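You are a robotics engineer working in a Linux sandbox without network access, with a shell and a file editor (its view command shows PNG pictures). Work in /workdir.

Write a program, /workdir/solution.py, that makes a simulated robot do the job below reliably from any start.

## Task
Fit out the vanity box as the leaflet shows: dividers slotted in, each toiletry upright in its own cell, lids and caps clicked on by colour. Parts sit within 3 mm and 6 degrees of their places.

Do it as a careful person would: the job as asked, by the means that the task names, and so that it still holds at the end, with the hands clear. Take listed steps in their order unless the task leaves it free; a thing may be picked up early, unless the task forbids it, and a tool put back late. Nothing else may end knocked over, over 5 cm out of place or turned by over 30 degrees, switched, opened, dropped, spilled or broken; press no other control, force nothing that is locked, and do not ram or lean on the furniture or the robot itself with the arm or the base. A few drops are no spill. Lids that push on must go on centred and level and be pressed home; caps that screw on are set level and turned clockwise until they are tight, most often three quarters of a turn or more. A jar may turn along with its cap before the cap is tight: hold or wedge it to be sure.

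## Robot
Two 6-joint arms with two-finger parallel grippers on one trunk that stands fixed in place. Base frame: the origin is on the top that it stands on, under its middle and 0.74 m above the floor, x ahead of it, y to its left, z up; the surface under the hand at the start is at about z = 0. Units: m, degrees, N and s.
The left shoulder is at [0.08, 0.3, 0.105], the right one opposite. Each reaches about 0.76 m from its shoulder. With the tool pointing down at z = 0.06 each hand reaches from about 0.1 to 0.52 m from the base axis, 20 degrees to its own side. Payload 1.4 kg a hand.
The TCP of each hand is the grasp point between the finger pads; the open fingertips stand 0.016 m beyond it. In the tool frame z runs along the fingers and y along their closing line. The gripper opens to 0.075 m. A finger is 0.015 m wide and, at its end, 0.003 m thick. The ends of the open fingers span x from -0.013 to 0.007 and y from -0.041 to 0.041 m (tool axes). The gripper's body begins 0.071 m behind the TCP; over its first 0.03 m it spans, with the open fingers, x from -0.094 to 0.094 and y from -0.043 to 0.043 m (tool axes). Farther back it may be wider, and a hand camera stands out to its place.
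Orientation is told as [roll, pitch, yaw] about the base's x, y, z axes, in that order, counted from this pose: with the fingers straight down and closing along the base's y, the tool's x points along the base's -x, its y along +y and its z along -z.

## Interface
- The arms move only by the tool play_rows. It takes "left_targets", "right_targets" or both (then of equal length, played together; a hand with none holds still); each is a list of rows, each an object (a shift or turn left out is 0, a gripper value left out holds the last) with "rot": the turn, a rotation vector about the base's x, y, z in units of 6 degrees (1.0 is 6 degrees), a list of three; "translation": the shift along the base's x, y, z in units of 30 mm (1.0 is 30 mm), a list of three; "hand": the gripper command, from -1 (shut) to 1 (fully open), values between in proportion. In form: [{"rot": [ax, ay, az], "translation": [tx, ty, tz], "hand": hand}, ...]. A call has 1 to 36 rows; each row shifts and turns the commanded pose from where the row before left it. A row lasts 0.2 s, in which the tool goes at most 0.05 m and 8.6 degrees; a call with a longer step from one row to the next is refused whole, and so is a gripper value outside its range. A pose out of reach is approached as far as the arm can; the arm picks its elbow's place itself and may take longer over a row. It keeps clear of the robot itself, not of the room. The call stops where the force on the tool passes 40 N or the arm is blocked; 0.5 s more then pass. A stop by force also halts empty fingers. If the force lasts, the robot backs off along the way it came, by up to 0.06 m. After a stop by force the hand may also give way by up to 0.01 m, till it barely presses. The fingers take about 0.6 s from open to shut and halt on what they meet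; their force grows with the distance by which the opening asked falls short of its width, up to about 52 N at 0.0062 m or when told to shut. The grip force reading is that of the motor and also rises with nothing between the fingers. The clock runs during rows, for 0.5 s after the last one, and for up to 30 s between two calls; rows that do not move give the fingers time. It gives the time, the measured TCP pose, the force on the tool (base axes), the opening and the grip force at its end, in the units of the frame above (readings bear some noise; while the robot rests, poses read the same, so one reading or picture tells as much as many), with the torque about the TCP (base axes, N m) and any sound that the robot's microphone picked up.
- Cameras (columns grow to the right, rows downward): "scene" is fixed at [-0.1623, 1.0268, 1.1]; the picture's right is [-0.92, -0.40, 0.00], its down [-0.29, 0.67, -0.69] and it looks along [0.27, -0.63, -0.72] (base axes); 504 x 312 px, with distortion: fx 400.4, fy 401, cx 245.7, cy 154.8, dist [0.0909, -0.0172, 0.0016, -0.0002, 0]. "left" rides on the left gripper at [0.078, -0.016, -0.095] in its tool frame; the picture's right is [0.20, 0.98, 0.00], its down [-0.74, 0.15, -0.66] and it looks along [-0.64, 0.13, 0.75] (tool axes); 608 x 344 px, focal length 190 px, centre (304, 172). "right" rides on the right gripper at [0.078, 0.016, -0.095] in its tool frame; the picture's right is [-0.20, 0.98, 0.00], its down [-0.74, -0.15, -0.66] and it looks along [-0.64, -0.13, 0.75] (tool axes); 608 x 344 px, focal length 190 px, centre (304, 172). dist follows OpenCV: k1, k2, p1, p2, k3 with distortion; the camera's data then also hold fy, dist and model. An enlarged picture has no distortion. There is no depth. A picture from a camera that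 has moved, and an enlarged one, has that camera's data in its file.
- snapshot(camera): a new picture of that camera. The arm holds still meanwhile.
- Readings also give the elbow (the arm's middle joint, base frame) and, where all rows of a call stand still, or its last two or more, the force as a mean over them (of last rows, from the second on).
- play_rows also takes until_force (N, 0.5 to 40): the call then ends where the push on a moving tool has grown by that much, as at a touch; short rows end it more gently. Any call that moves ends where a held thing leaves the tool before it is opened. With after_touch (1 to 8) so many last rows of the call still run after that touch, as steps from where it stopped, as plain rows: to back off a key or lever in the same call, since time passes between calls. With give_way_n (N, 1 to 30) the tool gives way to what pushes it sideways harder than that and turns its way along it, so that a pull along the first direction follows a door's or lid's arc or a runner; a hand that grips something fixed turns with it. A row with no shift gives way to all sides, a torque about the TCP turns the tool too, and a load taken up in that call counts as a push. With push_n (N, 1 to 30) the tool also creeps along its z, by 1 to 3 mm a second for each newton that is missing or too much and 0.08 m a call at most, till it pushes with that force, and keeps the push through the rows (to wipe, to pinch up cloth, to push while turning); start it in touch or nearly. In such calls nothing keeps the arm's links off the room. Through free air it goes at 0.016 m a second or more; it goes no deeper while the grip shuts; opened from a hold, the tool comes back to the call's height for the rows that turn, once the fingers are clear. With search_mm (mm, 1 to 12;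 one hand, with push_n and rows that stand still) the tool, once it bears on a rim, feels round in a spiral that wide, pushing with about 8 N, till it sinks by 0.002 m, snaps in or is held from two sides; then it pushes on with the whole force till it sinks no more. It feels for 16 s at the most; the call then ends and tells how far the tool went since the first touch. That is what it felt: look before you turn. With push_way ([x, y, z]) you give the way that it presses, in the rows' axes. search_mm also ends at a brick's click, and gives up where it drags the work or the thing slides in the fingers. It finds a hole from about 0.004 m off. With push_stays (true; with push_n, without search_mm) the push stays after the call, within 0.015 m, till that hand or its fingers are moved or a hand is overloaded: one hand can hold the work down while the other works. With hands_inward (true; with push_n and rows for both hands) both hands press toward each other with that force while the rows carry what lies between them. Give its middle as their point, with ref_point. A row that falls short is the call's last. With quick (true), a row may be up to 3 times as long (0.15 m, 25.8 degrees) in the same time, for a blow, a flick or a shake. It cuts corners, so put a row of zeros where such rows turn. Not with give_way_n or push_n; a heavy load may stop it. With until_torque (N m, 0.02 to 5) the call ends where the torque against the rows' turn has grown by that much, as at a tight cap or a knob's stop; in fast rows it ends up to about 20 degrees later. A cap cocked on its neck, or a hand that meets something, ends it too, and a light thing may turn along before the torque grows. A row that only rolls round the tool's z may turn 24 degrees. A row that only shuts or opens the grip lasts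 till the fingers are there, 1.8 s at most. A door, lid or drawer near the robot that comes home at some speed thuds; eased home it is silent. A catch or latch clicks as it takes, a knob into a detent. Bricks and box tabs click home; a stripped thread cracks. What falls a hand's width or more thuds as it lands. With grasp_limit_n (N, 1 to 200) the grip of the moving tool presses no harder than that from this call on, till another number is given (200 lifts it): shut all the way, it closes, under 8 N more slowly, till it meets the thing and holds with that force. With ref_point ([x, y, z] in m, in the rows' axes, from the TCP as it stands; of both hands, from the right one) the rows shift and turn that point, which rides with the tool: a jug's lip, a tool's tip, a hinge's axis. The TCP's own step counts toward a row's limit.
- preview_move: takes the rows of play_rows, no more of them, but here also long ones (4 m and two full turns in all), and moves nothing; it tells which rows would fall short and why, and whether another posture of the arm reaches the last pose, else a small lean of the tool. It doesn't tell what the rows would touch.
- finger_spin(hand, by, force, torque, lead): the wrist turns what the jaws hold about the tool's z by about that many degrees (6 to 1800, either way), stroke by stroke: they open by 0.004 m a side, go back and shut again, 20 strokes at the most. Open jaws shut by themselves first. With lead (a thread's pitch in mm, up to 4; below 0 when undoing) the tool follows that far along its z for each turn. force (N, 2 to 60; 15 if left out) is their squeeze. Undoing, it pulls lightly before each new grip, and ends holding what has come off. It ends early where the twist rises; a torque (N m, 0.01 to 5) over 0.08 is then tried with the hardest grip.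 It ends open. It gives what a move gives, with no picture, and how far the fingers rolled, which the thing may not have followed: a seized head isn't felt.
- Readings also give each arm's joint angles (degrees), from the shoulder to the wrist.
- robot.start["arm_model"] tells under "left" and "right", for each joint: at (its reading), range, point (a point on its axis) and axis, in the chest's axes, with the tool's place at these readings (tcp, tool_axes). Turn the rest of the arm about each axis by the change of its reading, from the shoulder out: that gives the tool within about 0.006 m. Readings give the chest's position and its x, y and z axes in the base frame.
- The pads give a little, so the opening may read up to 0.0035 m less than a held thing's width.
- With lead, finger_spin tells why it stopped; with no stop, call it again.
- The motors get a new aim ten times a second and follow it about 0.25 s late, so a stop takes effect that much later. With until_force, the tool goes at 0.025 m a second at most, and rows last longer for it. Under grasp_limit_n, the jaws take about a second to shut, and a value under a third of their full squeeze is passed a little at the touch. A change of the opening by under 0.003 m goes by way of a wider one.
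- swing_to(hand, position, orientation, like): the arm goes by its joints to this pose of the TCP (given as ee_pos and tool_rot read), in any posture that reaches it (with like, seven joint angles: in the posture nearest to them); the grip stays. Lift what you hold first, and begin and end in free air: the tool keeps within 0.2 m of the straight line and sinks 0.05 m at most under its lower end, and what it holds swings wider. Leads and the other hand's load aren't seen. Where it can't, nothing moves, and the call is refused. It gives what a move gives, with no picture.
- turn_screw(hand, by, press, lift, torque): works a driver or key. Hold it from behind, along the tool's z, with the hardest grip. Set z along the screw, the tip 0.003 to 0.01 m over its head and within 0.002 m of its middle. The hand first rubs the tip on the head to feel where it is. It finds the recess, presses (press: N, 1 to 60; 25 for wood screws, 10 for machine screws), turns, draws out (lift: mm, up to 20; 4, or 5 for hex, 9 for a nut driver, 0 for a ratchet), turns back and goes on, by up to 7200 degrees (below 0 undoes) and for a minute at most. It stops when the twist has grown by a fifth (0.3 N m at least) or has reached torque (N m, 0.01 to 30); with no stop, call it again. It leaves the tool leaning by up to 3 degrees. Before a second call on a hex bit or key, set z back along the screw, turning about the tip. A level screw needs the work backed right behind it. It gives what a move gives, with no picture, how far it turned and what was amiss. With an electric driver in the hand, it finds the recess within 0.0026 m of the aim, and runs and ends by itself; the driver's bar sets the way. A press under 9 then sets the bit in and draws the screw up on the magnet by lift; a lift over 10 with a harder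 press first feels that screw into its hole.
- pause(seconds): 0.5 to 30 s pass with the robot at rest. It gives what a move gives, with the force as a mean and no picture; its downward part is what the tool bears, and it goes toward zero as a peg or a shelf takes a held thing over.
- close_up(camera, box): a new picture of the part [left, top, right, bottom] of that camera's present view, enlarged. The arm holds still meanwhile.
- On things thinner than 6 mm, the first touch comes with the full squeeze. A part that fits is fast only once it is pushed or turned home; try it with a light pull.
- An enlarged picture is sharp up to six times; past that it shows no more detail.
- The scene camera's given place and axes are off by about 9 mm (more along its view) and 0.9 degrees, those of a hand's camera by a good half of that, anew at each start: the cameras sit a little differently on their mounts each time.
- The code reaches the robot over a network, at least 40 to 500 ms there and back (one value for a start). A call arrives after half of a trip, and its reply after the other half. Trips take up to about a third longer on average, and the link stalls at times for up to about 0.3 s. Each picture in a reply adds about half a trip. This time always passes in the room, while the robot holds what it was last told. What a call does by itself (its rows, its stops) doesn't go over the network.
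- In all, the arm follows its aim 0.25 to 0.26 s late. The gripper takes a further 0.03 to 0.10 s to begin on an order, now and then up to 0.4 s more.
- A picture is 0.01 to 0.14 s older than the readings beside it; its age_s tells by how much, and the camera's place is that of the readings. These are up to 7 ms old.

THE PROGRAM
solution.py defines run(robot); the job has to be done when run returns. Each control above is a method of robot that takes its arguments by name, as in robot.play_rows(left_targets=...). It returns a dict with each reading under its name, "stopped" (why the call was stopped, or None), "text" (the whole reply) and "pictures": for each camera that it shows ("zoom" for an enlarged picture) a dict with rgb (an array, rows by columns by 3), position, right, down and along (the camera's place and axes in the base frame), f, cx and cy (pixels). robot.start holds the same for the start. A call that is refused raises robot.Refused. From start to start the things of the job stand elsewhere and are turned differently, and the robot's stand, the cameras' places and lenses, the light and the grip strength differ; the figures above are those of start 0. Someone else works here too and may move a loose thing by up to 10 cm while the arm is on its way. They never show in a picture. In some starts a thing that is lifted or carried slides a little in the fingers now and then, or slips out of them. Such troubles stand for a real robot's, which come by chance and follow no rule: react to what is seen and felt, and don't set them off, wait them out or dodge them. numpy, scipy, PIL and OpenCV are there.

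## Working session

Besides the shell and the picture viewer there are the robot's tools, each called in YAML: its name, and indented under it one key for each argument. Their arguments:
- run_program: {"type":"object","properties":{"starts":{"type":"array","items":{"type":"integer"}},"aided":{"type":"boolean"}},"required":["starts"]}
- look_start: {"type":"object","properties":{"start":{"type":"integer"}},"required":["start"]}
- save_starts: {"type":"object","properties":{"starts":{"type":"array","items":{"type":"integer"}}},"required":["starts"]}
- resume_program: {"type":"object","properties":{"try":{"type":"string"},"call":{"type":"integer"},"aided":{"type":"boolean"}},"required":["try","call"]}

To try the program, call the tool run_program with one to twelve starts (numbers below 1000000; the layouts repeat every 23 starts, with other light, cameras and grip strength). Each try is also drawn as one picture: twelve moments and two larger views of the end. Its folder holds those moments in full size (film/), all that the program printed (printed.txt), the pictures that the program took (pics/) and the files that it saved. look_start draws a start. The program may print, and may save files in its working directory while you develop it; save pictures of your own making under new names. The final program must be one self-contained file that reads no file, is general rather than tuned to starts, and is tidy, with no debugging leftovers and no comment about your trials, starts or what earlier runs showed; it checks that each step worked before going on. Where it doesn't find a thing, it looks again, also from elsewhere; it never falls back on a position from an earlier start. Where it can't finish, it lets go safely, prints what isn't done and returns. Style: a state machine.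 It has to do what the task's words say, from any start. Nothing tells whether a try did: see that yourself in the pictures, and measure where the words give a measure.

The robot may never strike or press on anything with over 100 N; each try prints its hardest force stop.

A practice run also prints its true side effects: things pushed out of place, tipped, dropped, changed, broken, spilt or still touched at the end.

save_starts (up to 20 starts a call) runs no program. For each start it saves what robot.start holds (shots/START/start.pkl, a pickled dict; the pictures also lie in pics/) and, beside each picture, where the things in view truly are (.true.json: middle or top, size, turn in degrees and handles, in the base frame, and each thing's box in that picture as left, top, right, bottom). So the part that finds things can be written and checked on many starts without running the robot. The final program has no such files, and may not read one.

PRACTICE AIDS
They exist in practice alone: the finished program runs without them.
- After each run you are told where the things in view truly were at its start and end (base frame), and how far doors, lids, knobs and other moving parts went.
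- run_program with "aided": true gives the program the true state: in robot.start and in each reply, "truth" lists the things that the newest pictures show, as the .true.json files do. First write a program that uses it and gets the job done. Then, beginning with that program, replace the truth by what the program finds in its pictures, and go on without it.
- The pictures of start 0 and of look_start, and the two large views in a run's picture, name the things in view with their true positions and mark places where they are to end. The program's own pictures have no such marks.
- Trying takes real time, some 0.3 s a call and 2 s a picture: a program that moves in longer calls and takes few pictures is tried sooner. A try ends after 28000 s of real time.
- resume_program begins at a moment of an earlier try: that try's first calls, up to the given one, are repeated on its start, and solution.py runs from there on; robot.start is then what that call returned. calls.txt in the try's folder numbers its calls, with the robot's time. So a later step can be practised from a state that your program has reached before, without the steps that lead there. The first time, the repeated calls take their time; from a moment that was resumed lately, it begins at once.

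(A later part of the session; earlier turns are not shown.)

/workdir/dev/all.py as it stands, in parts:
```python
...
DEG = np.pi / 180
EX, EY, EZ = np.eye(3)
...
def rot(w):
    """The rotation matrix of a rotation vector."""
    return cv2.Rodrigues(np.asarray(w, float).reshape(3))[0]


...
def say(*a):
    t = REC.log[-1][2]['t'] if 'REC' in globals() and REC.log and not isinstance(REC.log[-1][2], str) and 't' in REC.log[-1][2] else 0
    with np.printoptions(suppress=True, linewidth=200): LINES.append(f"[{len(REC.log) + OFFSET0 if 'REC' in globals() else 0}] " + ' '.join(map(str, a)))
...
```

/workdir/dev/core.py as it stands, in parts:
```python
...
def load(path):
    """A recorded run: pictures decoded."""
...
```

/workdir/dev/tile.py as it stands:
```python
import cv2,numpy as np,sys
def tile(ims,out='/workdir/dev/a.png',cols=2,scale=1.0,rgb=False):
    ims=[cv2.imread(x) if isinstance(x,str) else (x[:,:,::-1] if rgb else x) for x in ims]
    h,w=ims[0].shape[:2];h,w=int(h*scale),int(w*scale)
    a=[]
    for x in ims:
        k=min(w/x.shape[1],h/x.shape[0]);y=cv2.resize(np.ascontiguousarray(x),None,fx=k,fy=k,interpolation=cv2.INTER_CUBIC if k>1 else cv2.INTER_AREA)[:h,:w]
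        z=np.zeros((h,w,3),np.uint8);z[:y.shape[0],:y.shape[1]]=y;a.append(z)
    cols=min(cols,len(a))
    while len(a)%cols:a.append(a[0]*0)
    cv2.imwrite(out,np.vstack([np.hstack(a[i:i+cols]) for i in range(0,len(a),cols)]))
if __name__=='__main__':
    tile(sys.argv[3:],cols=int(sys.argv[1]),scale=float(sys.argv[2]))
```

```bash
cd /workdir && cat src/k_room.py src/m_rig.py
```

```text
# ---------------------------------------------------------------- what is known to be where

def table_top(low, high):
    return Thing("table", Blocks([cuboid(*np.c_[low, high] / MM, (-20, -2), "table")]), np.eye(4))


def nearest_turn(part, T, like):
    """The pose T, turned about the part's own axis in a way that changes nothing, to come closest to another pose."""
    R = T[:3, :3].T @ like[:3, :3]
    angle = np.arctan2(R[1, 0] - R[0, 1], R[0, 0] + R[1, 1])
    return T @ flat_pose(0, 0, angle if part.round else np.pi * np.round(angle / np.pi))


LOOSE, FLAT = firmness(8, 10), firmness((8, 8, 1.5), (0.4, 0.4, 10))
STANDING, REGISTERED = firmness((3, 3, 0.4), (0.4, 0.4, 3)), firmness(0.35, 0.05)


class Room:
    """The things on the table as last seen, and the walls behind it and to its right."""

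    def __init__(self, rng):
        self.rng = rng
        self.box = Thing("vanity box", box_shape(), paint="felt")
        self.leaflet = Thing("leaflet", leaflet_shape(), paint="paper")
        self.boards = [Thing("board", board_shape(rails), paint="board") for rails in (True, False)]
        self.parts = leaflet_parts()
        self.stands = [post(0, 0, 54, 48), post(0, 0, 36, 110), post(0, 0, 24, 700).at(pose(0.1 * EZ, spin(1, -25 * DEG)))]
        for s in SIDES.values():
            self.stands += [post(0.06, 0.3 * s, 42, 100), slab("stand", (22, 98), (300 * s - 102, 300 * s + 102), (0, 12))]
        self.any_leaflet = slab("leaflet", (470, 900), (-900, 900), (0, 900))
        self.any_part, self.unsure = slab("part", (-100, 800), (-900, 900), (-900, 120)), True
        self.box_lost = False
        self.bound(0.66, -0.40)
        self.top = table_top((-0.2, -1.1), (1.0, 1.1))

    def things(self, *without):
        """All that is found on the table."""
        found = [thing for thing in [self.box, self.leaflet] + self.boards + self.parts if thing.T is not None]
        return self.stands + [thing for thing in found if thing not in without]

    def obstacles(self, *without):
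        """The things, the walls, and the spaces in which something not yet found may stand."""
        unknown = [self.any_leaflet] * (self.leaflet.T is None) + [self.any_part] * self.unsure
        return self.things(*without) + self.walls + unknown

    def lift_for(self, part, T):
        """How far a part has to go straight up from a pose to be clear of the box or of its host."""
        if part.kind == "cover":
            return 18 * MM
        return (RIM - FLOOR + (12 if part.kind == "divider" else 6)) * MM if self.in_box(T[:3, 3]) else 15 * MM

    def over(self, thing, point):
        return (np.abs(apply(inv(thing.T), point)[:2]) < thing.shape.bounds[1][:2]).all()

    def in_box(self, point):
        return self.over(self.box, point)

    def move_box(self, T, *without):
        """Puts the box, and what is in it, at a new pose."""
        move = T @ inv(self.box.T)
        for part in self.parts:
            if part.T is not None and part not in without and self.in_box(part.centre):
                part.T = move @ part.T
        self.box.T = T

    def ground(self, part):
        """Lowers or lifts a part outside the box onto the table or board that it must be resting on."""
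        foot = part.corners[part.corners[:, 2].argmin()]
        edge = min(np.max(np.abs(apply(inv(board.T), foot)[:2]) - board.shape.bounds[1][:2]) for board in self.boards)
        levels = np.array([0.0] * int(edge > -8 * MM) + [BOARD_TOP * MM] * int(edge < 8 * MM))
        step = levels[np.abs(levels - foot[2]).argmin()] - foot[2]
        if step > -12 * MM and not self.in_box(part.centre):
            part.T = shifted(part.T, step * EZ)

    def goal(self, part):
        return (part.host or self.box).T @ part.home

    def bound(self, back, right):
        """Sets where the walls begin."""
        self.back, self.right = back, right
        self.top = table_top(*self.table)
        self.walls = [slab("wall", (back / MM + 5, 1500), (-1500, 1500), (0, 1200)),
                      slab("wall", (-900, 1500), (-1500, right / MM - 5), (0, 1200)),
                      slab("next table", (-200, 900), (right / MM + 1210, 1800), (0, 120))]

    @property
    def table(self):
        """Two opposite corners of the table."""
        return np.array([-0.04, self.right]), np.array([self.back, self.right + 1.2])

    def evidence(self, shots, *without):
        return [Evidence(shot, self.things(*without) + [self.top]) for shot in shots]

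    def best_of(self, evidence, thing, place, count):
        """The views that show most of a place."""
        points = np.r_[place[:2], 0.4 * thing.shape.bounds[1][2] + 0.01] + 0.5 * thing.reach * np.r_[np.eye(3)[:2], -np.eye(3)[:2], [[0, 0, 0]]]
        merit = np.array([each.votes(points, thing.cues)[1].mean() * each.view.f / norm(points[-1] - each.view.eye) for each in evidence])
        return [evidence[k] for k in np.argsort(-merit)[:count] if merit[k] > 0]

    def refine(self, thing, shots, firm, stages=((0, 5), (0, 3), (0, 2))):
        """Fits a thing's edges in several views."""
        free = {thing: firm, **{shot: firmness(1, 0.25) for shot in shots[1:]}}
        cameras = [shot.T for shot in shots]
        fit = Fit(shots, self.things(thing) + [thing], free, (), stages)
        for shot, T in zip(shots, cameras):
            shot.T = T
        return fit

    def has_room(self, thing, *without):
        """Whether a thing's middle is over the table and not within another thing."""
        low, high = self.table
        others = [other.distance(thing.centre[None])[0] for other in self.things(*self.boards, *without)]
        return (low < thing.centre[:2]).all() and (thing.centre[:2] < high).all() and min(others) > 0.3 * np.ptp(thing.shape.bounds, axis=0).min()

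    def candidates(self, evidence, thing, places, ground=(0.0, 0.0), turn=np.pi):
        """Poses near the places, each with its merit, best first."""
        found = []
        for place in places:
            best = self.best_of(evidence, thing, place, 8)
            for rest in thing.rests if best else ():
                merit, T = search(best, thing, place, rest, self.rng, ground, turn)
                if self.has_room(thing.at(T), thing):
                    found.append((merit - 0.03 * (rest != UPRIGHT), T, best))
        return sorted(found, key=lambda each: -each[0])

    def find_box(self, shot, *without):
        """Seeks the box, with what is in it, round where it was; tells whether it shows."""
        within = [part for part in self.parts if part.T is not None and part not in without and self.in_box(part.centre)]
        marks = [self.box] + [part for part in within if part.kind == "divider" and part.placed]
        camera, found = shot.T, [(0.45, None)]
        moves = [flat_pose(*xy, yaw * DEG) for xy in itertools.product(np.arange(-0.1, 0.101, 0.008), repeat=2) for yaw in range(-30, 31, 6)]
        poses = self.box.T @ np.array(moves)
        evidence = self.evidence([shot], self.box, *within)
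        merit = np.concatenate([weigh(evidence, self.box, batch) for batch in np.array_split(poses, 20)])
        for T in [self.box.T, *poses[np.argsort(-merit)[:24:3]]]:
            shot.T = self.box.T @ inv(T) @ camera
            fit = Fit([shot], marks + within[len(marks) - 1:], {shot: firmness(15, 3)}, marks, ((1, 7), (1, 4), (0, 5), (0, 2.5)))
            found.append((fit.share[self.box] * (fit.length[self.box] > 200), camera @ inv(shot.T) @ self.box.T))
        shot.T, T = camera, max(found, key=lambda each: each[0])[1]
        if T is not None:
            self.move_box(flat_pose(*T[:2, 3], heading(T[:, 0])), *without)
            self.box_lost = False
        return T is not None

    def find_front(self, shots):
        """Turns the box so that the wall with the yellow plate is its front; tells whether the views leave no doubt."""
        wall = np.array([(x, -95.5, z) for x in range(-48, 49, 3) for z in (20, 23, 27, 30)]) * MM
        plate, beside = np.abs(wall[:, 0]) < 26 * MM, np.abs(wall[:, 0]) > 35 * MM
        poses, weights = [self.box.T @ flat_pose(0, 0, yaw) for yaw in (0, np.pi)], np.zeros(2)
        for shot, (k, T) in itertools.product(shots, enumerate(poses)):
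            points = apply(T, wall)
            to, uv = points - shot.eye, shot.project(points)
            seen = shot.inside(uv) & (cast(shot.hiders + self.things(), shot.eye, unit(to))[1] > norm(to) - 3 * MM)
            if min(seen[plate].mean(), seen[beside].mean()) > 0.3:
                yellow = sample(shot.soft, uv[:, None])[:, 0] / shot.white @ [0, 1, -0.7] + 0.02
                contrast = np.median(yellow[plate & seen]) / max(np.median(yellow[beside & seen]), 0.02)
                size = np.clip(np.mean(unit(to) @ T[:3, 1] * shot.f / norm(to)) / 200, 0, 1) ** 2
                weights[k] += size * np.clip((contrast - 1.45) / 0.4, -1, 1)
        self.box.T = poses[weights.argmax()]
        self.box.note = weights  # dev
        return np.ptp(weights) > 1.2

    def find_walls(self, shots):
        """The walls begin where a dark skirting runs along the table."""
        xs, ys = np.arange(0, 0.9, 0.005), self.box.T[1, 3] - np.arange(-0.55, 0.85, 0.005)
        votes, seen = tally(self.evidence(shots), ["skirting"], xs, ys, [0.0])[..., 0]
        beside = np.abs(np.abs(ys - self.box.T[1, 3]) - 0.42) < 0.1
        back = np.flatnonzero((votes[:, beside].sum(1) > 0.35 * seen[:, beside].sum(1) + 5) & (xs > 0.55))
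        right = np.flatnonzero((votes[20:120].sum(0) > 0.4 * seen[20:120].sum(0) + 5) & (ys < min(-0.37, self.box.T[1, 3] - 0.5)))
        self.bound(xs[back[0]] if len(back) else self.back, ys[right[0]] if len(right) else self.right)

    def fit_fixture(self, thing, evidence, poses, least):
        """Gives a thing that stands flat the one of the poses at which its edges fit best, if they fit well enough."""
        found = [(least, None)]
        for thing.T in poses:
            shots = [each.view for each in self.best_of(evidence, thing, thing.centre, 6)]
            fit = self.refine(thing, shots, firmness((25, 25, 0.1), (0.01, 0.01, 5)), ((2, 6), (2, 4), (1, 4), (0, 4), (0, 2.5)))
            found.append((fit.share[thing], thing.T))
        thing.T = max(found, key=lambda each: each[0])[1]

    def find_leaflet(self, shots):
        """Its foot is a line with paper right behind it and none before it."""
        evidence = self.evidence(shots, self.leaflet)
        xs, ys = np.arange(0.36, self.back, 0.005), self.box.T[1, 3] + np.arange(-0.5, 0.5, 0.005)
        votes, seen = tally(evidence, ["paper"], xs, ys, [7 * MM])[..., 0]
        pattern = np.full((11, 95), -1.0)
        pattern[5:, 5:-5] = 1
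        score = cv2.filter2D(votes / (seen + 1), -1, pattern, borderType=cv2.BORDER_CONSTANT)
        i, j = np.unravel_index(score.argmax(), score.shape)
        self.fit_fixture(self.leaflet, evidence, [flat_pose(xs[i], ys[j] + aside) for aside in (0, -0.03, 0.03)], 0.6)

    def find_boards(self, shots):
        """The rack is to the left of the box, the plain board to its right."""
        evidence, (low, high), y = self.evidence(shots, *self.boards), self.table, self.box.T[1, 3]
        for board, area in zip(self.boards, (((low[0], y), high), (low, (high[0], y)))):
            places = likely_places(evidence, board, *area, 1)
            self.fit_fixture(board, evidence, [T for _, T, _ in self.candidates(evidence, board, places * 2, turn=0.05)], 0.4)

    def find_dividers(self, shots):
        """The dividers begin in the slots of the rack."""
        evidence, rack = self.evidence(shots), self.boards[0]
        for part, x in zip(self.parts, RACK_SLOTS):
            part.T = rack.T @ flat_pose(x * MM, 0, np.pi / 2, BOARD_TOP * MM)
        for part in self.parts[:len(RACK_SLOTS)]:
            views = [each.view for each in self.best_of(evidence, part, part.centre, 6)]
            self.refine(part, views, firmness((2, 2, 1), (1, 1, 0.5)), ((0, 3), (0, 2)))

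    def find_part(self, part, shots, low, high, level=BOARD_TOP):
        """Seeks a part within an area, up to some level in mm, by its paints; its edges decide among the best poses."""
        evidence = self.evidence(shots, part)
        tried = [(0.6, None)]
        for place in likely_places(evidence, part, low, high, 4):
            found = self.candidates(evidence, part, [place], (0.0, level * MM))
            for merit, part.T, best in found[:3]:
                if merit > max(found[0][0] - 0.25, tried[0][0] - 0.9):
                    fit = self.refine(part, [each.view for each in best[:5]], firmness((6, 6, 4), 15))
                    edges = fit.share[part] * min(1, fit.length[part] / (20000 * part.reach)) ** 0.5
                    misses = sum(norm(part.centre - point) < 0.03 for point in part.missed_at)
                    tried.append((weigh(best, part, part.T[None])[0] + edges - 0.15 * misses, part.T))
                    tried.sort(key=lambda each: -each[0])
        say("found", part.name, np.round([each[0] for each in tried[:5]], 2))  # dev
        part.T = tried[0][1]
        if part.T is not None:
            self.ground(part)
            part.top_known = part.lettering is None

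    def laid_flat(self, part, T):
        """The pose nearest to T at which a part rests flat on what is under its middle."""
        up, centre = T[2, :3], apply(T, part.middle)
        if part.round:
            face = np.sign(up[2]) * EZ if abs(up[2]) > 0.7 else unit(up * [1, 1, 0])
        else:
            face = np.sign(up) * (np.abs(up) == np.abs(up).max())
        on_board = any(self.over(board, centre) for board in self.boards)
        level = FLOOR if self.in_box(centre) else BOARD_TOP * on_board
        return grounded(part, centre[None], (rot(turn_between(T[:3, :3] @ face, EZ)) @ T[:3, :3])[None], [level * MM])[0]

    def recognise(self, part, shot):
        """The pose at which a close view shows a part near where it was last seen, or None. A flat rest is preferred."""
        def trial(T, error, firm, bonus=0.0):
            thing = part.at(T)
            fit = Fit([shot], self.things(part) + [thing], {thing: firm}, (), stages_for(shot, thing, error))
            return fit.share[thing] + bonus, fit.length[thing], weigh(evidence, part, thing.T[None])[0], thing.T

        evidence, foot = self.evidence([shot], part), part.corners[:, 2].min()
        if part.kind == "divider" and self.stands_upright(part):
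            tried = [trial(part.T, 8, firmness((4, 4, 2), (0.7, 0.7, 1.5)))]
        else:
            found = self.candidates(evidence, part, [part.centre[:2]], (foot - 8 * MM, foot + 5 * MM))
            tried = [trial(part.T, 8, LOOSE)] + [trial(T, 3, LOOSE) for merit, T, _ in found if merit > found[0][0] - 0.25]
            tried += [trial(self.laid_flat(part, T), 6, FLAT, 0.05) for T in [part.T] + [each[3] for each in tried[1:]]]
        longest = max(length for _, length, _, _ in tried) + 1
        share, _, merit, T = max(tried, key=lambda each: (each[0] - 0.3) * each[1] / longest + 0.5 * each[2])
        say("recognise", [f"{s:.2f}/{n:.0f}/{m:.2f}/t{angle_between(T[:3, 2], EZ) / DEG:.0f}" for s, n, m, T in tried])  # dev
        if share < 0.38 or share + merit < 0.4:
            return None
        return T if part.lettering is None else self.right_way_up(part, T, shot)

    def right_way_up(self, part, T, shot):
        """T or its reverse, whichever puts the part's lettering where the view shows print; else the one it had before."""
        poses, inks = [T, part.reversed(T)], []
        points = np.array([apply(each, part.lettering) for each in poses])
        to, uv = points - shot.eye, shot.project(points)
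        depth = cast(shot.hiders + self.things(part) + [part.at(T)], shot.eye, unit(to).reshape(-1, 3))[1].reshape(to.shape[:3])
        shown = (shot.inside(uv, 2) & (depth > norm(to) - 1.5 * MM) & (norm(np.diff(uv, axis=2)).min(2, keepdims=True) > 0.6)).all(2)
        for columns, seen in zip(uv, shown):
            if seen.sum() >= 5:
                colour = np.log(sample(shot.soft, columns[seen]) + 10)
                inks.append(np.abs(np.diff(colour, 2, axis=1)).mean())
        say("ink", np.round(inks, 4), shown.sum(1))  # dev
        if len(inks) == 2 and max(inks) > max(3 * min(inks), 0.04):
            part.top_known = True
            return poses[np.argmax(inks)]
        along = T[:3, 2] @ part.T[:3, 2]
        part.top_known &= abs(along) > 0.7
        return poses[int(along < 0 and (part.top_known or not part.round))]

    def stands_upright(self, part):
        return part.T[2, 2] > np.cos(12 * DEG)

    def register(self, shot, *without):
        """Fits a camera's pose to the box and the dividers in it; tells whether that worked."""
        camera, marks = shot.T, [self.box] + [part for part in self.parts if part.kind == "divider" and part.placed]
        fit = Fit([shot], self.things(*without), {shot: firmness(8, 1.5)}, marks, stages_for(shot, self.box, 8))
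        length = sum(fit.length.values())
        share = sum(fit.share[mark] * fit.length[mark] for mark in marks) / (length + 1)
        say("register", f"{share:.2f}/{length:.0f}", (twist_to(camera, shot.T) * U6).round(1))  # dev
        if share < 0.38 or length < 200:
            shot.T = camera
            return False
        return True

    def inspect(self, part, shots):
        """Finds a part near its place in the box; tells whether it shows there."""
        before, part.T = part.T, nearest_turn(part, self.goal(part), part.T)
        if part.kind == "divider":
            free = {part: firmness((0.7, 0.7, 4), (0.7, 2, 0.3), part.T)}
        elif part.kind == "cover":
            free = {part: firmness((2, 2, 3), 3), part.host: STANDING}
        else:
            free = {part: STANDING}
        fit = Fit(shots, self.things(), {**free, **dict.fromkeys(shots, REGISTERED)}, (), stages_for(shots[0], part, 4))
        say("inspect", [f"{fit.share[p]:.2f}/{fit.length[p]:.0f}" for p in fit.share])  # dev
        if fit.share[part] < 0.35:
            part.T = before
        return part.T is not before

    def is_home(self, part, shift, turn=4.5 * DEG):
        goal = nearest_turn(part, self.goal(part), part.T)
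        ends = np.array([-EX, EX]) * part.size[0] / 2 if part.kind == "divider" else np.zeros((1, 3))
        off = (apply(part.T, ends) - apply(goal, ends)) * (1 if part.kind in ("divider", "cover") else [1, 1, 0])
        return norm(off).max() < shift and norm(twist_to(goal, part.T)[3:]) < turn




# ---------------------------------------------------------------- the two arms in the room

TIPS = np.array([(0, -20, 12), (0, 20, 12), (0, 0, -15)]) * MM


def around(thing, margin):
    """Points that frame a thing with some room to spare."""
    return np.vstack([thing.corners + margin * way for way in np.r_[np.eye(3), -np.eye(3)]])


class Rig:
    """Moves the arms clear of each other and of the room, and takes the pictures.

    An arm's lane is the space in which it is about to go down and up; the other arm does not stop there.
    """

    def __init__(self, link, room, rng):
        self.link, self.arms, self.room, self.rng = link, link.arms, room, rng
        self.lanes = {arm: [] for arm in self.arms}

    def other(self, arm):
        return self.arms[1 - self.arms.index(arm)]

    def other_body(self, arm, margin=0.0):
        other = self.other(arm)
        return other.body(other.posture, other.width, margin)

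    def obstacles(self, arm):
        return self.room.obstacles(arm.held) + self.other_body(arm, 15 * MM)

    def go(self, arm, q, opening=None):
        """Goes to a posture, by another way if the robot will not take the first."""
        width = arm.width if opening is None else max(arm.width, opening)
        for detour in range(4):
            try:
                return arm.follow(*plan_path(arm, q, self.obstacles(arm), width, self.rng, detour), opening=opening)
            except OutOfBounds:
                if detour == 3:
                    raise

    def park(self, arm):
        self.lanes[arm] = []
        room = np.minimum(room_for(arm, RESTS, self.room.obstacles() + self.lanes[self.other(arm)], arm.width), WANTED_GAP)
        away = np.abs(RESTS - arm.posture).max(1)
        k = np.argmax(room + MM * (away < 6 * DEG))
        if away[k] > 6 * DEG:
            self.go(arm, RESTS[k])

    def go_somewhere(self, arm, choose):
        """Goes to a posture that choose gives, asking for another while there is no way to it."""
        for tries_left in range(3, -1, -1):
            choice = choose()
            try:
                self.go(arm, choice[0])
                return choice
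            except Trouble:
                if not tries_left:
                    raise

    def viewpoint(self, arm, points, **wishes):
        obstacles = self.obstacles(arm) + self.lanes[self.other(arm)]
        return viewpoint(arm, points, obstacles, self.room.things() + self.other_body(arm), self.rng, **wishes)

    def face(self, points, arm=None, **wishes):
        """Brings a camera to where it sees the points: that of the given arm, or else the one that can see them better."""
        if arm is None:
            arm = min(self.arms, key=lambda each: self.viewpoint(each, points, **wishes)[1])
            self.park(self.other(arm))
        self.go_somewhere(arm, lambda: self.viewpoint(arm, points, **wishes))
        return arm

    def scan(self, arm, cells, need, count):
        """Wide pictures of the cells that most need to be seen; need shrinks as they are."""
        self.shut(arm)
        for _ in range(count):
            hiders = self.room.things() + self.other_body(arm)
            _, shown = self.go_somewhere(arm, lambda: lookout(arm, cells, need, self.obstacles(arm), hiders, self.rng))
            need *= 1 - 0.7 * shown
            yield arm.look()

    def hover(self, arm, hand, height, width):
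        """Goes to the lowest place with room to spare, at least so high over a pose of the hand."""
        postures = rise(arm, arm.posture_for(hand), height + 0.06, arm.way_up(hand))
        self.lanes[arm] = [thing for q in postures[::4] for thing in arm.body(q, width, 15 * MM)]
        self.park(self.other(arm))
        postures = postures[min(int(np.ceil(height / 0.01)), len(postures) - 1):]
        room = np.minimum(room_for(arm, postures, self.obstacles(arm), width), 12 * MM)
        if room.max() < 0:
            raise Trouble("there is no room for the hand")
        self.go(arm, postures[room.argmax()], None if arm.held else width)

    def descend(self, arm, hand, down_to=0.0, insist=True):
        """Comes straight down toward a pose of the hand, aiming so far short of it; tells how far above that aim it ends.

        Friction may halt the arm early, so it insists once where that is near.
        """
        way = arm.way_up(hand)
        aim = shifted(hand, down_to * way)
        q = arm.posture_for(aim)
        if arm.room(q) < -1.5 * DEG:
            raise OutOfBounds("a pose is out of reach")
        arm.follow(rise(arm, q, (arm.hand - aim)[:3, 3] @ way - 2 * MM, way)[::-1], 0.3)
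        short = (arm.hand - aim)[:3, 3] @ way
        return self.descend(arm, hand, down_to, False) if insist and 3 * MM < short < 12 * MM else short

    def withdraw(self, arm, height):
        """Goes up, with a wider berth for the robot's body if the robot asks for that."""
        for berth in (BERTH, 3 * BERTH):
            with suppress(OutOfBounds):
                return arm.follow(rise(arm, arm.posture, max(height, 0.01) + 0.005, arm.way_up(arm.hand), berth), 0.35)
        raise OutOfBounds("the hand cannot go up")

    def back_off(self, arm, height):
        """Withdraws as far as the robot will, beginning by its joints if the arm's aim is in doubt."""
        if arm.astray:
            with suppress(self.link.robot.Refused):
                arm.swing_up()
        for share in (1, 0.5, 0.2) if height else ():
            with suppress(OutOfBounds):
                return self.withdraw(arm, share * height)

    def opening_for(self, arm, hand, width, *without):
        """How wide the fingers may open round a part at a pose of the hand."""
        others = self.room.obstacles(*without, *self.room.boards)
        openings = np.minimum(width + 2 * np.r_[PLAY, 4 * MM, 6 * MM, 9 * MM], WIDEST)
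        room = [min(hand_gap(arm, hand[None], each, others)[0], (each - width) / 2,
                    own_clearance(arm, arm.posture_for(hand[None]), each)[0]) for each in openings]
        return openings[np.argmax(room)]

    def shut(self, arm):
        """Brings empty fingers together, where they hide the least."""
        if arm.width > 8 * MM:
            arm.open_to(4 * MM)

    def spread(self, arm):
        """Opens the fingers out of their camera's way, as far as there is room."""
        for opening in np.arange(min(WIDEST, arm.width + 0.03), arm.width + 5 * MM, -5 * MM):
            if clearance(arm, arm.posture[None], self.obstacles(arm), opening)[0] > 7 * MM:
                return arm.open_to(opening)

    def watch_box(self, arm):
        """A picture of the box from where the hand is; the box and what is in it are put where they show from here."""
        shot = arm.look(self.room.box.corners)
        camera = shot.T
        if arm.held:
            shot.riders = shot.riders + [arm.held.at(inv(camera) @ arm.held.T)]
        if not self.room.register(shot, arm.held):
            raise BoxLost("the box is not where it was")
        self.room.move_box(camera @ inv(shot.T) @ self.room.box.T, arm.held)
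        shot.place()
        return shot

    def call_witness(self, arm, points, facing, elevation):
        """Brings the other hand's camera to where it sees some points from the side; None if it cannot get there."""
        witness = self.other(arm)
        self.shut(witness)
        try:
            return self.face(points, witness, distance=0.23, elevation=elevation, facing=facing)
        except Trouble:
            return None

    def testimony(self, witness, points=None):
        """A witness's picture, placed by how the box shows in it and enlarged round any points; none if the box does not."""
        shot = witness and witness.look(self.room.box.corners)
        if not shot or not self.room.register(shot):
            return []
        if points is not None:
            camera, shot = shot.T, witness.look(points)
            shot.T = camera
        return [shot]

    def views(self, points, distance, count):
        """Pictures of some points in the box, so many from each hand."""
        shots = []
        for arm in self.arms:
            self.park(arm)
        for arm in self.arms:
            self.shut(arm)
            been = []
            for _ in range(count):
                been.append(self.face(points, arm, distance=distance, elevation=65, unlike=been).posture)
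                shots += self.testimony(arm, points)
            self.park(arm)
        if not shots:
            raise BoxLost("the box is not where it was")
        return shots

    def watch_held(self, arm, shots, error, beside=None):
        """Finds how the held part sits in the fingers: at first up to so many mm off from where it was thought to, then farther.

        beside maps other things that are to be found along with it to the firmness of their poses.
        """
        part, others, tried = arm.held, {**(beside or {}), **dict.fromkeys(shots[1:], REGISTERED)}, []
        before = {mover: mover.T for mover in [part, *others]}
        pad = apply(arm.hand, PAD * EZ)
        for error, swing in ((error, 0), (8, 0), (16, 0), (10, -20), (10, 20)):
            for mover, T in before.items():
                mover.T = T
            part.T = turned(part.T, swing * DEG * arm.hand[:3, 1], pad)
            lever = np.eye(6)
            lever[:3, 3:] = np.cross(np.eye(3), pad - part.T[:3, 3]).T
            firm = lever.T @ firmness((error, 0.4, error), (0.7, 2 * error, 0.7), arm.hand) @ lever
            fit = Fit(shots, self.room.things(), {part: firm, **others}, (), stages_for(shots[0], part, error))
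            say("held", [f"{fit.share[p]:.2f}/{fit.length[p]:.0f}" for p in fit.share], (twist_to(arm.hold, inv(arm.hand) @ part.T) * U6).round(1))  # dev
            tried.append((min(fit.share.values()) - 0.04 * bool(tried), {mover: mover.T for mover in before}))
            if tried[-1][0] > 0.55:
                break
        share, poses = max([(0.3, before)] + tried, key=lambda each: each[0])
        for mover, T in poses.items():
            mover.T = T
        if poses is before:
            raise Trouble("the part does not show in the fingers")
        arm.hold = inv(arm.hand) @ part.T
```

```bash
cd /workdir && grep -n -B14 -A14 "blocked" runs/037_start73/say.txt | cut -c1-220 | grep -v drift; sed -n 518,526p runs/037_start73/calls.txt | cut -c1-250
```

```text
395-[504] line up 16 [-0.   0.2 -0.8 -1.7 -2.6 -0.2]
396-[505] register 0.86/1647 [ 0.8  0.3  1.2 -0.1  0.1 -0. ]
397-[507] register 0.79/4293 [-2.7  1.9 -2.9 -0.4 -0.2  0. ]
398-[508] held ['0.69/502', '0.51/1032'] [ 0.   0.  -0.1  0.2 -0.6 -0.3]
399-[508] held ['0.70/508', '0.51/1062'] [ 0.  -0.  -0.1  0.2 -0.6 -0.3]
400-[508] held ['0.68/505', '0.53/1035'] [ 0.1  0.  -0.1  0.2 -0.5 -0.2]
401-[508] held ['0.69/508', '0.52/1042'] [ 0.  -0.  -0.1  0.1 -0.6 -0.3]
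402-[508] held ['0.70/508', '0.52/1042'] [ 0.   0.  -0.1  0.3 -0.6 -0.2]
403-[508] host [ 2.2  0.8  0.3 -0.  -0.   0. ]
404-[516] line up 13 [ 1.   0.8  1.3 -2.1 -4.9 -0.7]
405-[519] line up 9 [-0.1 -0.2 -2.  -2.2 -4.7 -0.4]
407-[521] seated 3.6 [ 0.7  0.3  3.6  0.4 -0.3 -0.1]
408-[522] press 5 [-0.4 -0.7 -2.5 -0.5  0.2  0.2] [-2.2, -3.0, 6.3] False
409:[523] TROUBLE stopped in row 3 (right hand): the arm was blocked; the commanded pose is now the measured one
410-[523] == recover t=761
411-[523] == release t=761
413-[526] == check t=764
414-[528] register 0.85/1013 [-1.9  0.7 -0.9  0.1 -0.1  0.1]
415-[530] register 0.79/4672 [ 0.3  2.  -2.8 -0.5 -0.  -0.2]
416-[531] inspect ['0.70/1320']
417-[531] check True [ 0.8  0.5 -0.2  0.1  0.  -0. ] TRUE [-1.   0.3 -4. ]
418-[531] == choose t=766
419-[531] == approach t=766
420-[531] cotton bud tub left final [4.6 0.8 1.4] lean -8 [ 2.  0. 59.]
423-[537] recognise ['0.81/1064/0.29/t0', '0.12/1112/0.41/t103', '0.49/995/0.35/t31', '0.79/1058/0.30/t0', '0.63/1362/0.38/t178', '0.84/1051/0.28/t0', '0.17/1048/0.35/t90', '0.25/988/0.20/t1', '0.84/1061/0.31/t0', '0.61/
518 754.6 s play_rows
519 755.5 s play_rows
520 755.6 s preview_move
521 757.5 s play_rows
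522 758.8 s play_rows
523 760.7 s play_rows
524 761.8 s play_rows
525 762.0 s preview_move
526 764.1 s play_rows
```

```bash
cd /workdir && cat dev/score.py; cat dev/hooks.py dev/xa.py; for s in 70 71 72 73 74 75 76 77; do grep -h "review " runs/037_start$s/say.txt | grep -E "henna|soap|talc" | sed "s/^/$s /"; done | sort -k4,4 -s | cut -c1-160
```

```text
"""score.py RUNGLOB: true end errors of an aided dev run, from the last truth of each thing."""
from core import *
for path in sorted(sum([glob.glob('/workdir/runs/'+a) for a in sys.argv[1:]],[])):
    D=pickle.load(open(path+'/log.pkl','rb'));last={}
    for n,k,r,_ in D['log']:
        if isinstance(r,str) or not r.get('truth'): continue
        tr=r['truth'];tr=tr['things'] if isinstance(tr,dict) else tr
        for t in tr: last[t['name']]=t
    b=last['vanity box'];B=flat_pose(*b['centre'][:2],b['yaw']*DEG);out=[]
    for p in leaflet_parts()[4:]:
        t=last.get(p.name)
        if not t: out.append(p.name+'?');continue
        want=apply((p.host.home@p.home) if p.host else p.home,p.middle);e=(apply(inv(B),np.array(t['centre']))-want)/MM
        out.append(f"{p.name.split()[0][:4]}{p.name.split()[-1][0]} {norm(e[:2]):.1f}"+(f"/z{e[2]:.0f}" if abs(e[2])>1.2 else '')+(f"/t{t['tilt']}" if t.get('tilt') else ''))
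    print(path[-11:],' '.join(out))


# ---- development hooks
U6 = np.r_[[1e3] * 3, [1 / DEG] * 3]
LINES = []
def say(*a):
    t = REC.log[-1][2]['t'] if 'REC' in globals() and REC.log and not isinstance(REC.log[-1][2], str) and 't' in REC.log[-1][2] else 0
    with np.printoptions(suppress=True, linewidth=200): LINES.append(f"[{len(REC.log) + OFFSET0 if 'REC' in globals() else 0}] " + ' '.join(map(str, a)))
OFFSET0 = 0
def true_error(job, part):
    tr = job.rig.link.reading.get('truth')
    if not tr: return ''
    tr = tr['things'] if isinstance(tr, dict) else tr
    box = [t for t in tr if t['name'] == 'vanity box']; mine = [t for t in tr if t['name'] == part.name]
    if box: job.true_box = flat_pose(*box[0]['centre'][:2], box[0]['yaw'] * DEG)
    if not mine or not hasattr(job, 'true_box'): return 'no truth'
    want = apply((part.host.home @ part.home) if part.host else part.home, part.middle)
    e = min((apply(inv(job.true_box), np.array(t['centre'])) - want for t in mine), key=norm)
    return f'TRUE {(e / MM).round(1)}'
STATES = {}
def checkpoint(job, state):
    import pickle
    room = job.room; things = [room.box, room.leaflet] + room.boards + room.parts
    leg = job.leg and {**job.leg.__dict__, 'arm': job.arms.index(job.leg.arm)}
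    STATES[len(REC.log) + OFFSET0] = pickle.dumps(dict(state=state.__name__, T=[x.T for x in things], back=room.back, right=room.right, unsure=room.unsure,
        parts=[(p.placed, p.attempts, p.top_known, p.lost) for p in room.parts], witness=job.witness and job.arms.index(job.witness), snaps=(job.rig.link.snaps, job.snaps), part=job.part and room.parts.index(job.part), leg=leg, seen=getattr(job, 'seen', None),
        arms=[dict(errors=a.errors, white=a.white, given_mount=a.given_mount, focal=a.focal, centre=a.centre, size=a.size, drift=a.drift, hold=a.hold, held=a.held and room.parts.index(a.held)) for a in job.arms],
        aims=job.rig.link.aims, reading={k: v for k, v in job.rig.link.reading.items() if k not in ('pictures', 'truth')}))
    say('==', state.__name__, f"t={job.rig.link.reading['t']:.0f}")
    open('say.txt', 'w').write('\n'.join(LINES))
def restore(robot, S):
    class Proxy:
        Refused = robot.Refused
        start = {**S['reading'], 'pictures': {s: dict(position=[0, 0, 0], right=EX, down=EY, along=EZ, f=1, cx=1, cy=1, rgb=np.zeros((2, 2, 3))) for s in SIDES}}
        def __getattr__(s, n): return getattr(robot, n)
    job = Job(Proxy()); room = job.room; room.bound(S['back'], S['right']); room.unsure = S['unsure']
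    for x, T in zip([room.box, room.leaflet] + room.boards + room.parts, S['T']): x.T = T
    for p, x in zip(room.parts, S['parts']): p.placed, p.attempts, p.top_known, p.lost = (*x, p.top_known, False)[:4]
    for p in room.parts:
        if p.host and p.placed: p.host.wear_cover()
    job.witness = None if S.get('witness') is None else job.arms[S['witness']]; job.rig.link.snaps, job.snaps = S.get('snaps', (0, 0))
    for a, d in zip(job.arms, S['arms']): a.__dict__.update(d); a.held = None if d['held'] is None else room.parts[d['held']]
    job.rig.link.aims = S['aims']; job.part = None if S['part'] is None else room.parts[S['part']]; job.seen = S['seen']
    if S['leg']: job.leg = Leg.__new__(Leg); job.leg.__dict__.update(S['leg']); job.leg.arm = job.arms[S['leg']['arm']]
    return job, getattr(job, S['state'])

def resumed(robot, folder, call):
    global OFFSET0
    import pickle
    OFFSET0 = call
    return restore(robot, pickle.loads(pickle.load(open(f'/workdir/runs/{folder}/log.pkl', 'rb'))['states'][call]))
ATTEMPTS, TROUBLES = 8, 12
70 [1058] review henna carton True [-0.7  0.2 -0.2 -0.  -0.  -0.8] TRUE [-0.9  0.2 -0. ]
71 [1000] review henna carton True [-1.3  0.2 -0.6 -0.  -0.   0.2] TRUE [-0.8 -1.7 -0. ]
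72 [917] review henna carton True [-0.7  0.  -0.6 -0.1 -0.3 -0.3] TRUE [-0.4  2.5  0. ]
73 [982] review henna carton True [-1.5  0.2 -0.7 -0.2 -0.4  0.5] TRUE [-1.  -2.2  0. ]
74 [1243] review henna carton True [-0.7  0.6 -0.3  0.2 -0.2  0.6] TRUE [1.2 1.3 0. ]
75 [963] review henna carton True [ 0.5 -1.7 -1.2 -0.7 -0.2 -0.5] TRUE [ 0.1 -1.4  0. ]
76 [1128] review henna carton True [-1.2  0.9 -0.6  0.3  0.3  0.5] TRUE [ 0.6 -0.3  0. ]
77 [1013] review henna carton True [-1.  -0.5 -0.2  0.2 -0.1 -0.3] TRUE [ 0.  -1.3  0. ]
70 [1058] review sandal soap carton True [-0.7  0.2 -0.1  0.  -0.2 -0.3] TRUE [-1.  -0.1 -0. ]
71 [1000] review sandal soap carton True [-0.1 -0.9 -0.5 -0.1 -0.1  0.1] TRUE [ 1.   0.1 -0. ]
72 [917] review sandal soap carton True [-0.7 -0.1 -0.4 -0.1  0.3  0.2] TRUE [ 0.1  1.  -0. ]
73 [982] review sandal soap carton True [ 0.  -1.2  0.3 -0.5  0.2 -1.2] TRUE [-0.  0. -0.]
74 [1243] review sandal soap carton True [-0.5 -0.  -0.4 -0.1  0.1 -0.8] TRUE [ 0.3  1.  -0. ]
75 [951] review sandal soap carton True [-0.4  1.1 -0.5  0.2 -0.1 -0.3] TRUE [ 0.1  1.  -0. ]
76 [1128] review sandal soap carton True [-0.3 -0.6 -0.2 -0.2  0.4  0.1] TRUE [ 0.  0. -0.]
77 [1013] review sandal soap carton True [ 0.  -0.2 -0.4  0.2 -0.1  0. ] TRUE [ 0.  0. -0.]
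70 [1058] review talc tin True [ 0.1 -0.4  0.5 -0.2  0.1  0. ] TRUE [ 0.   1.4 -0. ]
71 [1000] review talc tin True [-0.2  0.   0.1  0.2  0.1 -0. ] TRUE [ 1.1 -0.6 -0. ]
72 [917] review talc tin True [ 0.3 -1.5  0.  -0.3  0.3  0. ] TRUE [-1.7 -0.1 -0. ]
73 [982] review talc tin True [ 0.7  0.8  0.5 -0.2  0.2  0. ] TRUE [-0.9  1.9 -0. ]
74 [1243] review talc tin True [ 0.5 -1.1  0.2  0.  -0.1  0. ] TRUE [-0.5  0.2 -0. ]
75 [951] review talc tin True [ 0.9 -0.1  0.3 -0.1  0.  -0. ] TRUE [ 2.1 -0.4 -0. ]
76 [1128] review talc tin True [ 0.7  0.  -0.  -0.2  0.   0. ] TRUE [-0.9 -0.7 -0. ]
77 [1013] review talc tin True [-1.1  1.1  0.4  0.3  0.2 -0. ] TRUE [-0.9 -0.2 -0. ]
```

```bash
cd /workdir/dev && cat core.py; cat > z1.py <<'E'
from core import *
import re,collections
res=collections.defaultdict(list)
for path in sorted(glob.glob('/workdir/runs/037_start*')):
    D=pickle.load(open(path+'/log.pkl','rb'));yaw=None
    for n,k,r,_ in D['log']:
        if isinstance(r,str) or not r.get('truth'): continue
        tr=r['truth'];tr=tr['things'] if isinstance(tr,dict) else tr
        for t in tr:
            if t['name']=='vanity box': yaw=t['yaw'];b=t
    print(path[-7:],b)
    for l in open(path+'/say.txt'):
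        m=re.match(r'\[\d+\] review (.*) (True|False) \[(.*?)\] TRUE \[(.*?)\]',l)
        if m:
            e=np.array(m[3].split(),float);t=rot(yaw*DEG*EZ)@np.array(m[4].split(),float)
            res[m[1]].append(np.r_[e[:3],t[:2]])
np.set_printoptions(suppress=True,precision=1,linewidth=200)
for k,v in res.items():
    v=np.array(v);d=v[:,3:5]-v[:,:2]
    print(k.ljust(20),'seen',v[:,:3].mean(0),'true',v[:,3:].mean(0),v[:,3:].std(0),'true-seen',d.mean(0),d.std(0))
print(np.array(res['henna carton']))
E
python3 z1.py
```

```text
import glob,os,sys,pickle
sys.path.insert(0,'/workdir/dev')
from tile import tile
exec(compile(''.join(open(f).read() for f in sorted(glob.glob('/workdir/src/*.py'))+['/workdir/dev/hooks.py']),'/workdir/dev/all.py','exec'))
open('/workdir/dev/all.py','w').write(''.join(open(f).read() for f in sorted(glob.glob('/workdir/src/*.py'))+['/workdir/dev/hooks.py']))
np.set_printoptions(suppress=True,linewidth=170,precision=3)
def picT(c): 
    U,_,V=np.linalg.svd(np.array([c['right'],c['down'],c['along']]).T); return pose(c['position'],U@V)
def readT(r,side): return pose(r[side+'_ee_pos'],Rotation.from_euler('xyz',r[side+'_tool_rot'],degrees=True).as_matrix()@np.diag([-1.,1,-1]))
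def draw(view,things,world,scale=2,gamma=0.8):
    im=cv2.resize(np.uint8(255*(view.rgb/255)**gamma),None,fx=scale,fy=scale,interpolation=cv2.INTER_CUBIC)
    for t in things:
        P,uv,ac,pa,_=expected_edges(view,t,world,500)
        for u in uv: cv2.circle(im,tuple(np.int32(np.round(((u+0.5)*scale-0.5)*16))),12,(255,0,255),-1,cv2.LINE_AA,4)
    return im
class Lazy(dict):
    def __init__(s,p,path): super().__init__(p);s.path=path
    def __getitem__(s,k):
        v=super().__getitem__(k)
        if k!='rgb': return v
        f=open(s.path+'/pics.bin','rb');f.seek(v[0]);return cv2.imdecode(np.frombuffer(f.read(v[1]),np.uint8),1)
def load(path):
    """A recorded run: pictures decoded."""
    if not os.path.exists(path): path=sorted(glob.glob(f'/workdir/runs/{path}*'))[0]
    D=pickle.load(open(path+'/log.pkl','rb'))
    for r in [D['start']]+[e[2] for e in D['log']]:
        if not isinstance(r,str):
            for k,p in r['pictures'].items():
                if isinstance(p['rgb'],tuple): r['pictures'][k]=Lazy(p,path)
                else: p['rgb']=cv2.imdecode(p['rgb'],1)
    return D
class Replay:
    """Answers the program's calls from a recorded run."""
    class Refused(Exception): pass
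    class End(BaseException): pass
    def __init__(s,D,upto=None): s.start,s.log,s.i,s.upto=D['start'],D['log'],0,upto or len(D['log'])
    def __getattr__(s,name):
        def call(**k):
            if s.i>=s.upto or s.log[s.i][0]!=name: raise s.End(f'{s.i} {name}')
            r=s.log[s.i][2];s.i+=1
            if isinstance(r,str): raise s.Refused(r)
            return r
        return call
U6=np.r_[[1e3]*3,[1/DEG]*3]
def truth(s):
    import json
    T={}
    for c in ['scene','left','right']:
        for t in json.load(open(f'/workdir/shots/{s%23}/pics/000_{c}.true.json'))['things']: T[(t['name'],tuple(t['centre']))]=t
    return list(T.values())
def views_of(D,tags=('cal','survey','wall')):
    link=Link(Replay(D));arms={s:Arm(link,s) for s in SIDES};end=D['notes'][-1];V=[]
    for a,e,w in zip(arms.values(),end['errors'],end['white']): a.errors,a.white=e,w
    for n in D['notes']:
        if n['tag'] in tags:
            a=arms[n['side']];p=list(D['log'][n['call']][2]['pictures'].values())[0]
            v=View(p['rgb'],p['f'],(p['cx']-.5,p['cy']-.5),a.camera_for(n['motors'],a.errors),a.white)
            v.hiders=hand_things(a.side,v.T@inv(a.mount),n.get('width',0.075));v.tag=n['tag'];V.append(v)
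    return V,end['box']
def rectify(V,origin,ex,ey,nx,ny):
    P=origin+np.arange(nx)[None,:,None]*ex+np.arange(ny)[:,None,None]*ey;S=[]
    for v in V:
        e=Evidence(v,v.hiders);uv=v.project(P);r,c=e.pixels(uv);ok=v.inside(uv)&(cv2.erode(e.depth,np.ones((3,3)))[r//4,c//4]>8)
        S.append(np.where(ok[...,None],sample(v.rgb,uv)/v.white*140,np.nan))
    import warnings;warnings.simplefilter('ignore')
    return np.uint8(np.clip(np.nan_to_num(np.nanmedian(S,0)),0,255))
def track(path):
    """Per moving call: index, side, aims per row (joints), motors before and after, reply."""
    D=pickle.load(open(sorted(glob.glob(f'/workdir/runs/{path}'))[-1]+'/log.pkl','rb')) if isinstance(path,str) else path
    r=D['start'];off=D.get('offset',0);S=pickle.loads(D['states'][min(D['states'])]) if D.get('states') else dict(aims={s:readT(r,s) for s in SIDES},reading=r);aims=dict(S['aims']);r=S['reading'];out=[]
    for i,(name,k,rep,_) in enumerate(D['log']):
        if isinstance(rep,str) or 'left_ee_pos' not in rep or name=='preview_move': continue
        if name=='swing_to': aims[k['hand']]=readT({k['hand']+'_ee_pos':k['position'],k['hand']+'_tool_rot':k['orientation']},k['hand'])
        for side in SIDES:
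            if side+'_targets' in k:
                A=[aims[side]]
                for row in k[side+'_targets']: A.append(nudged(A[-1],np.r_[np.array(row.get('translation',[0,0,0]))*.03,np.array(row.get('rot',[0,0,0]))*6*DEG]))
                aims[side]=A[-1];out.append((i+1+off,side,inverse(side,np.array(A)),inverse(side,readT(r,side)),inverse(side,readT(rep,side)),rep))
        for s in SIDES:
            if rep['stopped'] or 'now the measured one' in rep['text'] or s+' hand out of reach' in rep['text']: aims[s]=readT(rep,s)
        r=rep
    return out
start70 {'name': 'vanity box', 'centre': [0.294, -0.012, 0.023], 'size': [0.208, 0.19, 0.046], 'yaw': -93.0, 'tilt': 0, 'foot_top_z': [0.0, 0.046]}
start71 {'name': 'vanity box', 'centre': [0.307, 0.123, 0.023], 'size': [0.208, 0.19, 0.046], 'yaw': -93.0, 'tilt': 0, 'foot_top_z': [0.0, 0.046]}
start72 {'name': 'vanity box', 'centre': [0.317, 0.007, 0.023], 'size': [0.208, 0.19, 0.046], 'yaw': 96.0, 'tilt': 0, 'foot_top_z': [0.0, 0.046]}
start73 {'name': 'vanity box', 'centre': [0.398, 0.123, 0.023], 'size': [0.208, 0.19, 0.046], 'yaw': -88.0, 'tilt': 0, 'foot_top_z': [0.0, 0.046]}
start74 {'name': 'vanity box', 'centre': [0.302, -0.001, 0.023], 'size': [0.208, 0.19, 0.046], 'yaw': 107.0, 'tilt': 0, 'foot_top_z': [0.0, 0.046]}
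start75 {'name': 'vanity box', 'centre': [0.384, -0.078, 0.023], 'size': [0.208, 0.19, 0.046], 'yaw': 4.0, 'tilt': 0, 'foot_top_z': [0.0, 0.046]}
start76 {'name': 'vanity box', 'centre': [0.364, 0.069, 0.023], 'size': [0.208, 0.19, 0.046], 'yaw': 161.0, 'tilt': 0, 'foot_top_z': [0.0, 0.046]}
start77 {'name': 'vanity box', 'centre': [0.377, 0.012, 0.023], 'size': [0.208, 0.19, 0.046], 'yaw': -87.0, 'tilt': 0, 'foot_top_z': [0.0, 0.046]}
rose water bottle    seen [0.1 0.  0. ] true [ 0.3 -0. ] [0.9 0.7] true-seen [ 0.2 -0.1] [0.4 0.4]
hair oil bottle      seen [-0.4  0.1 -0.2] true [-0.1 -0. ] [0.6 0.8] true-seen [ 0.2 -0.1] [0.4 0.5]
talc tin             seen [ 0.2 -0.2  0.2] true [ 0.7 -0.2] [1.  0.9] true-seen [ 0.5 -0. ] [0.7 0.5]
cotton bud tub       seen [-0.1  0.2  0.1] true [0.3 0.4] [0.9 0.6] true-seen [0.4 0.2] [0.3 0.2]
sandal soap carton   seen [-0.3 -0.2 -0.3] true [-0.3  0.1] [0.4 0.6] true-seen [0.1 0.3] [0.4 0.4]
henna carton         seen [-0.8 -0.  -0.5] true [-1.2  0.2] [1.  0.8] true-seen [-0.3  0.2] [0.8 0.5]
cold cream pot       seen [-0.1  0.3  0.6] true [-0.1  0.5] [0.6 0.6] true-seen [0.  0.2] [0.4 0.5]
balm pot             seen [0.2 0.1 0.6] true [-0.   0.3] [0.7 0.4] true-seen [-0.2  0.2] [0.9 0.3]
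face clay pot        seen [0.4 0.1 0.2] true [0.3 0.2] [0.7 0.6] true-seen [-0.  0.] [0.5 0.6]
[[-0.7  0.2 -0.2  0.2  0.9]
 [-1.3  0.2 -0.6 -1.7  0.9]
 [-0.7  0.  -0.6 -2.4 -0.7]
 [-1.5  0.2 -0.7 -2.2  0.9]
 [-0.7  0.6 -0.3 -1.6  0.8]
 [ 0.5 -1.7 -1.2  0.2 -1.4]
 [-1.2  0.9 -0.6 -0.5  0.5]
 [-1.  -0.5 -0.2 -1.3 -0.1]]
```

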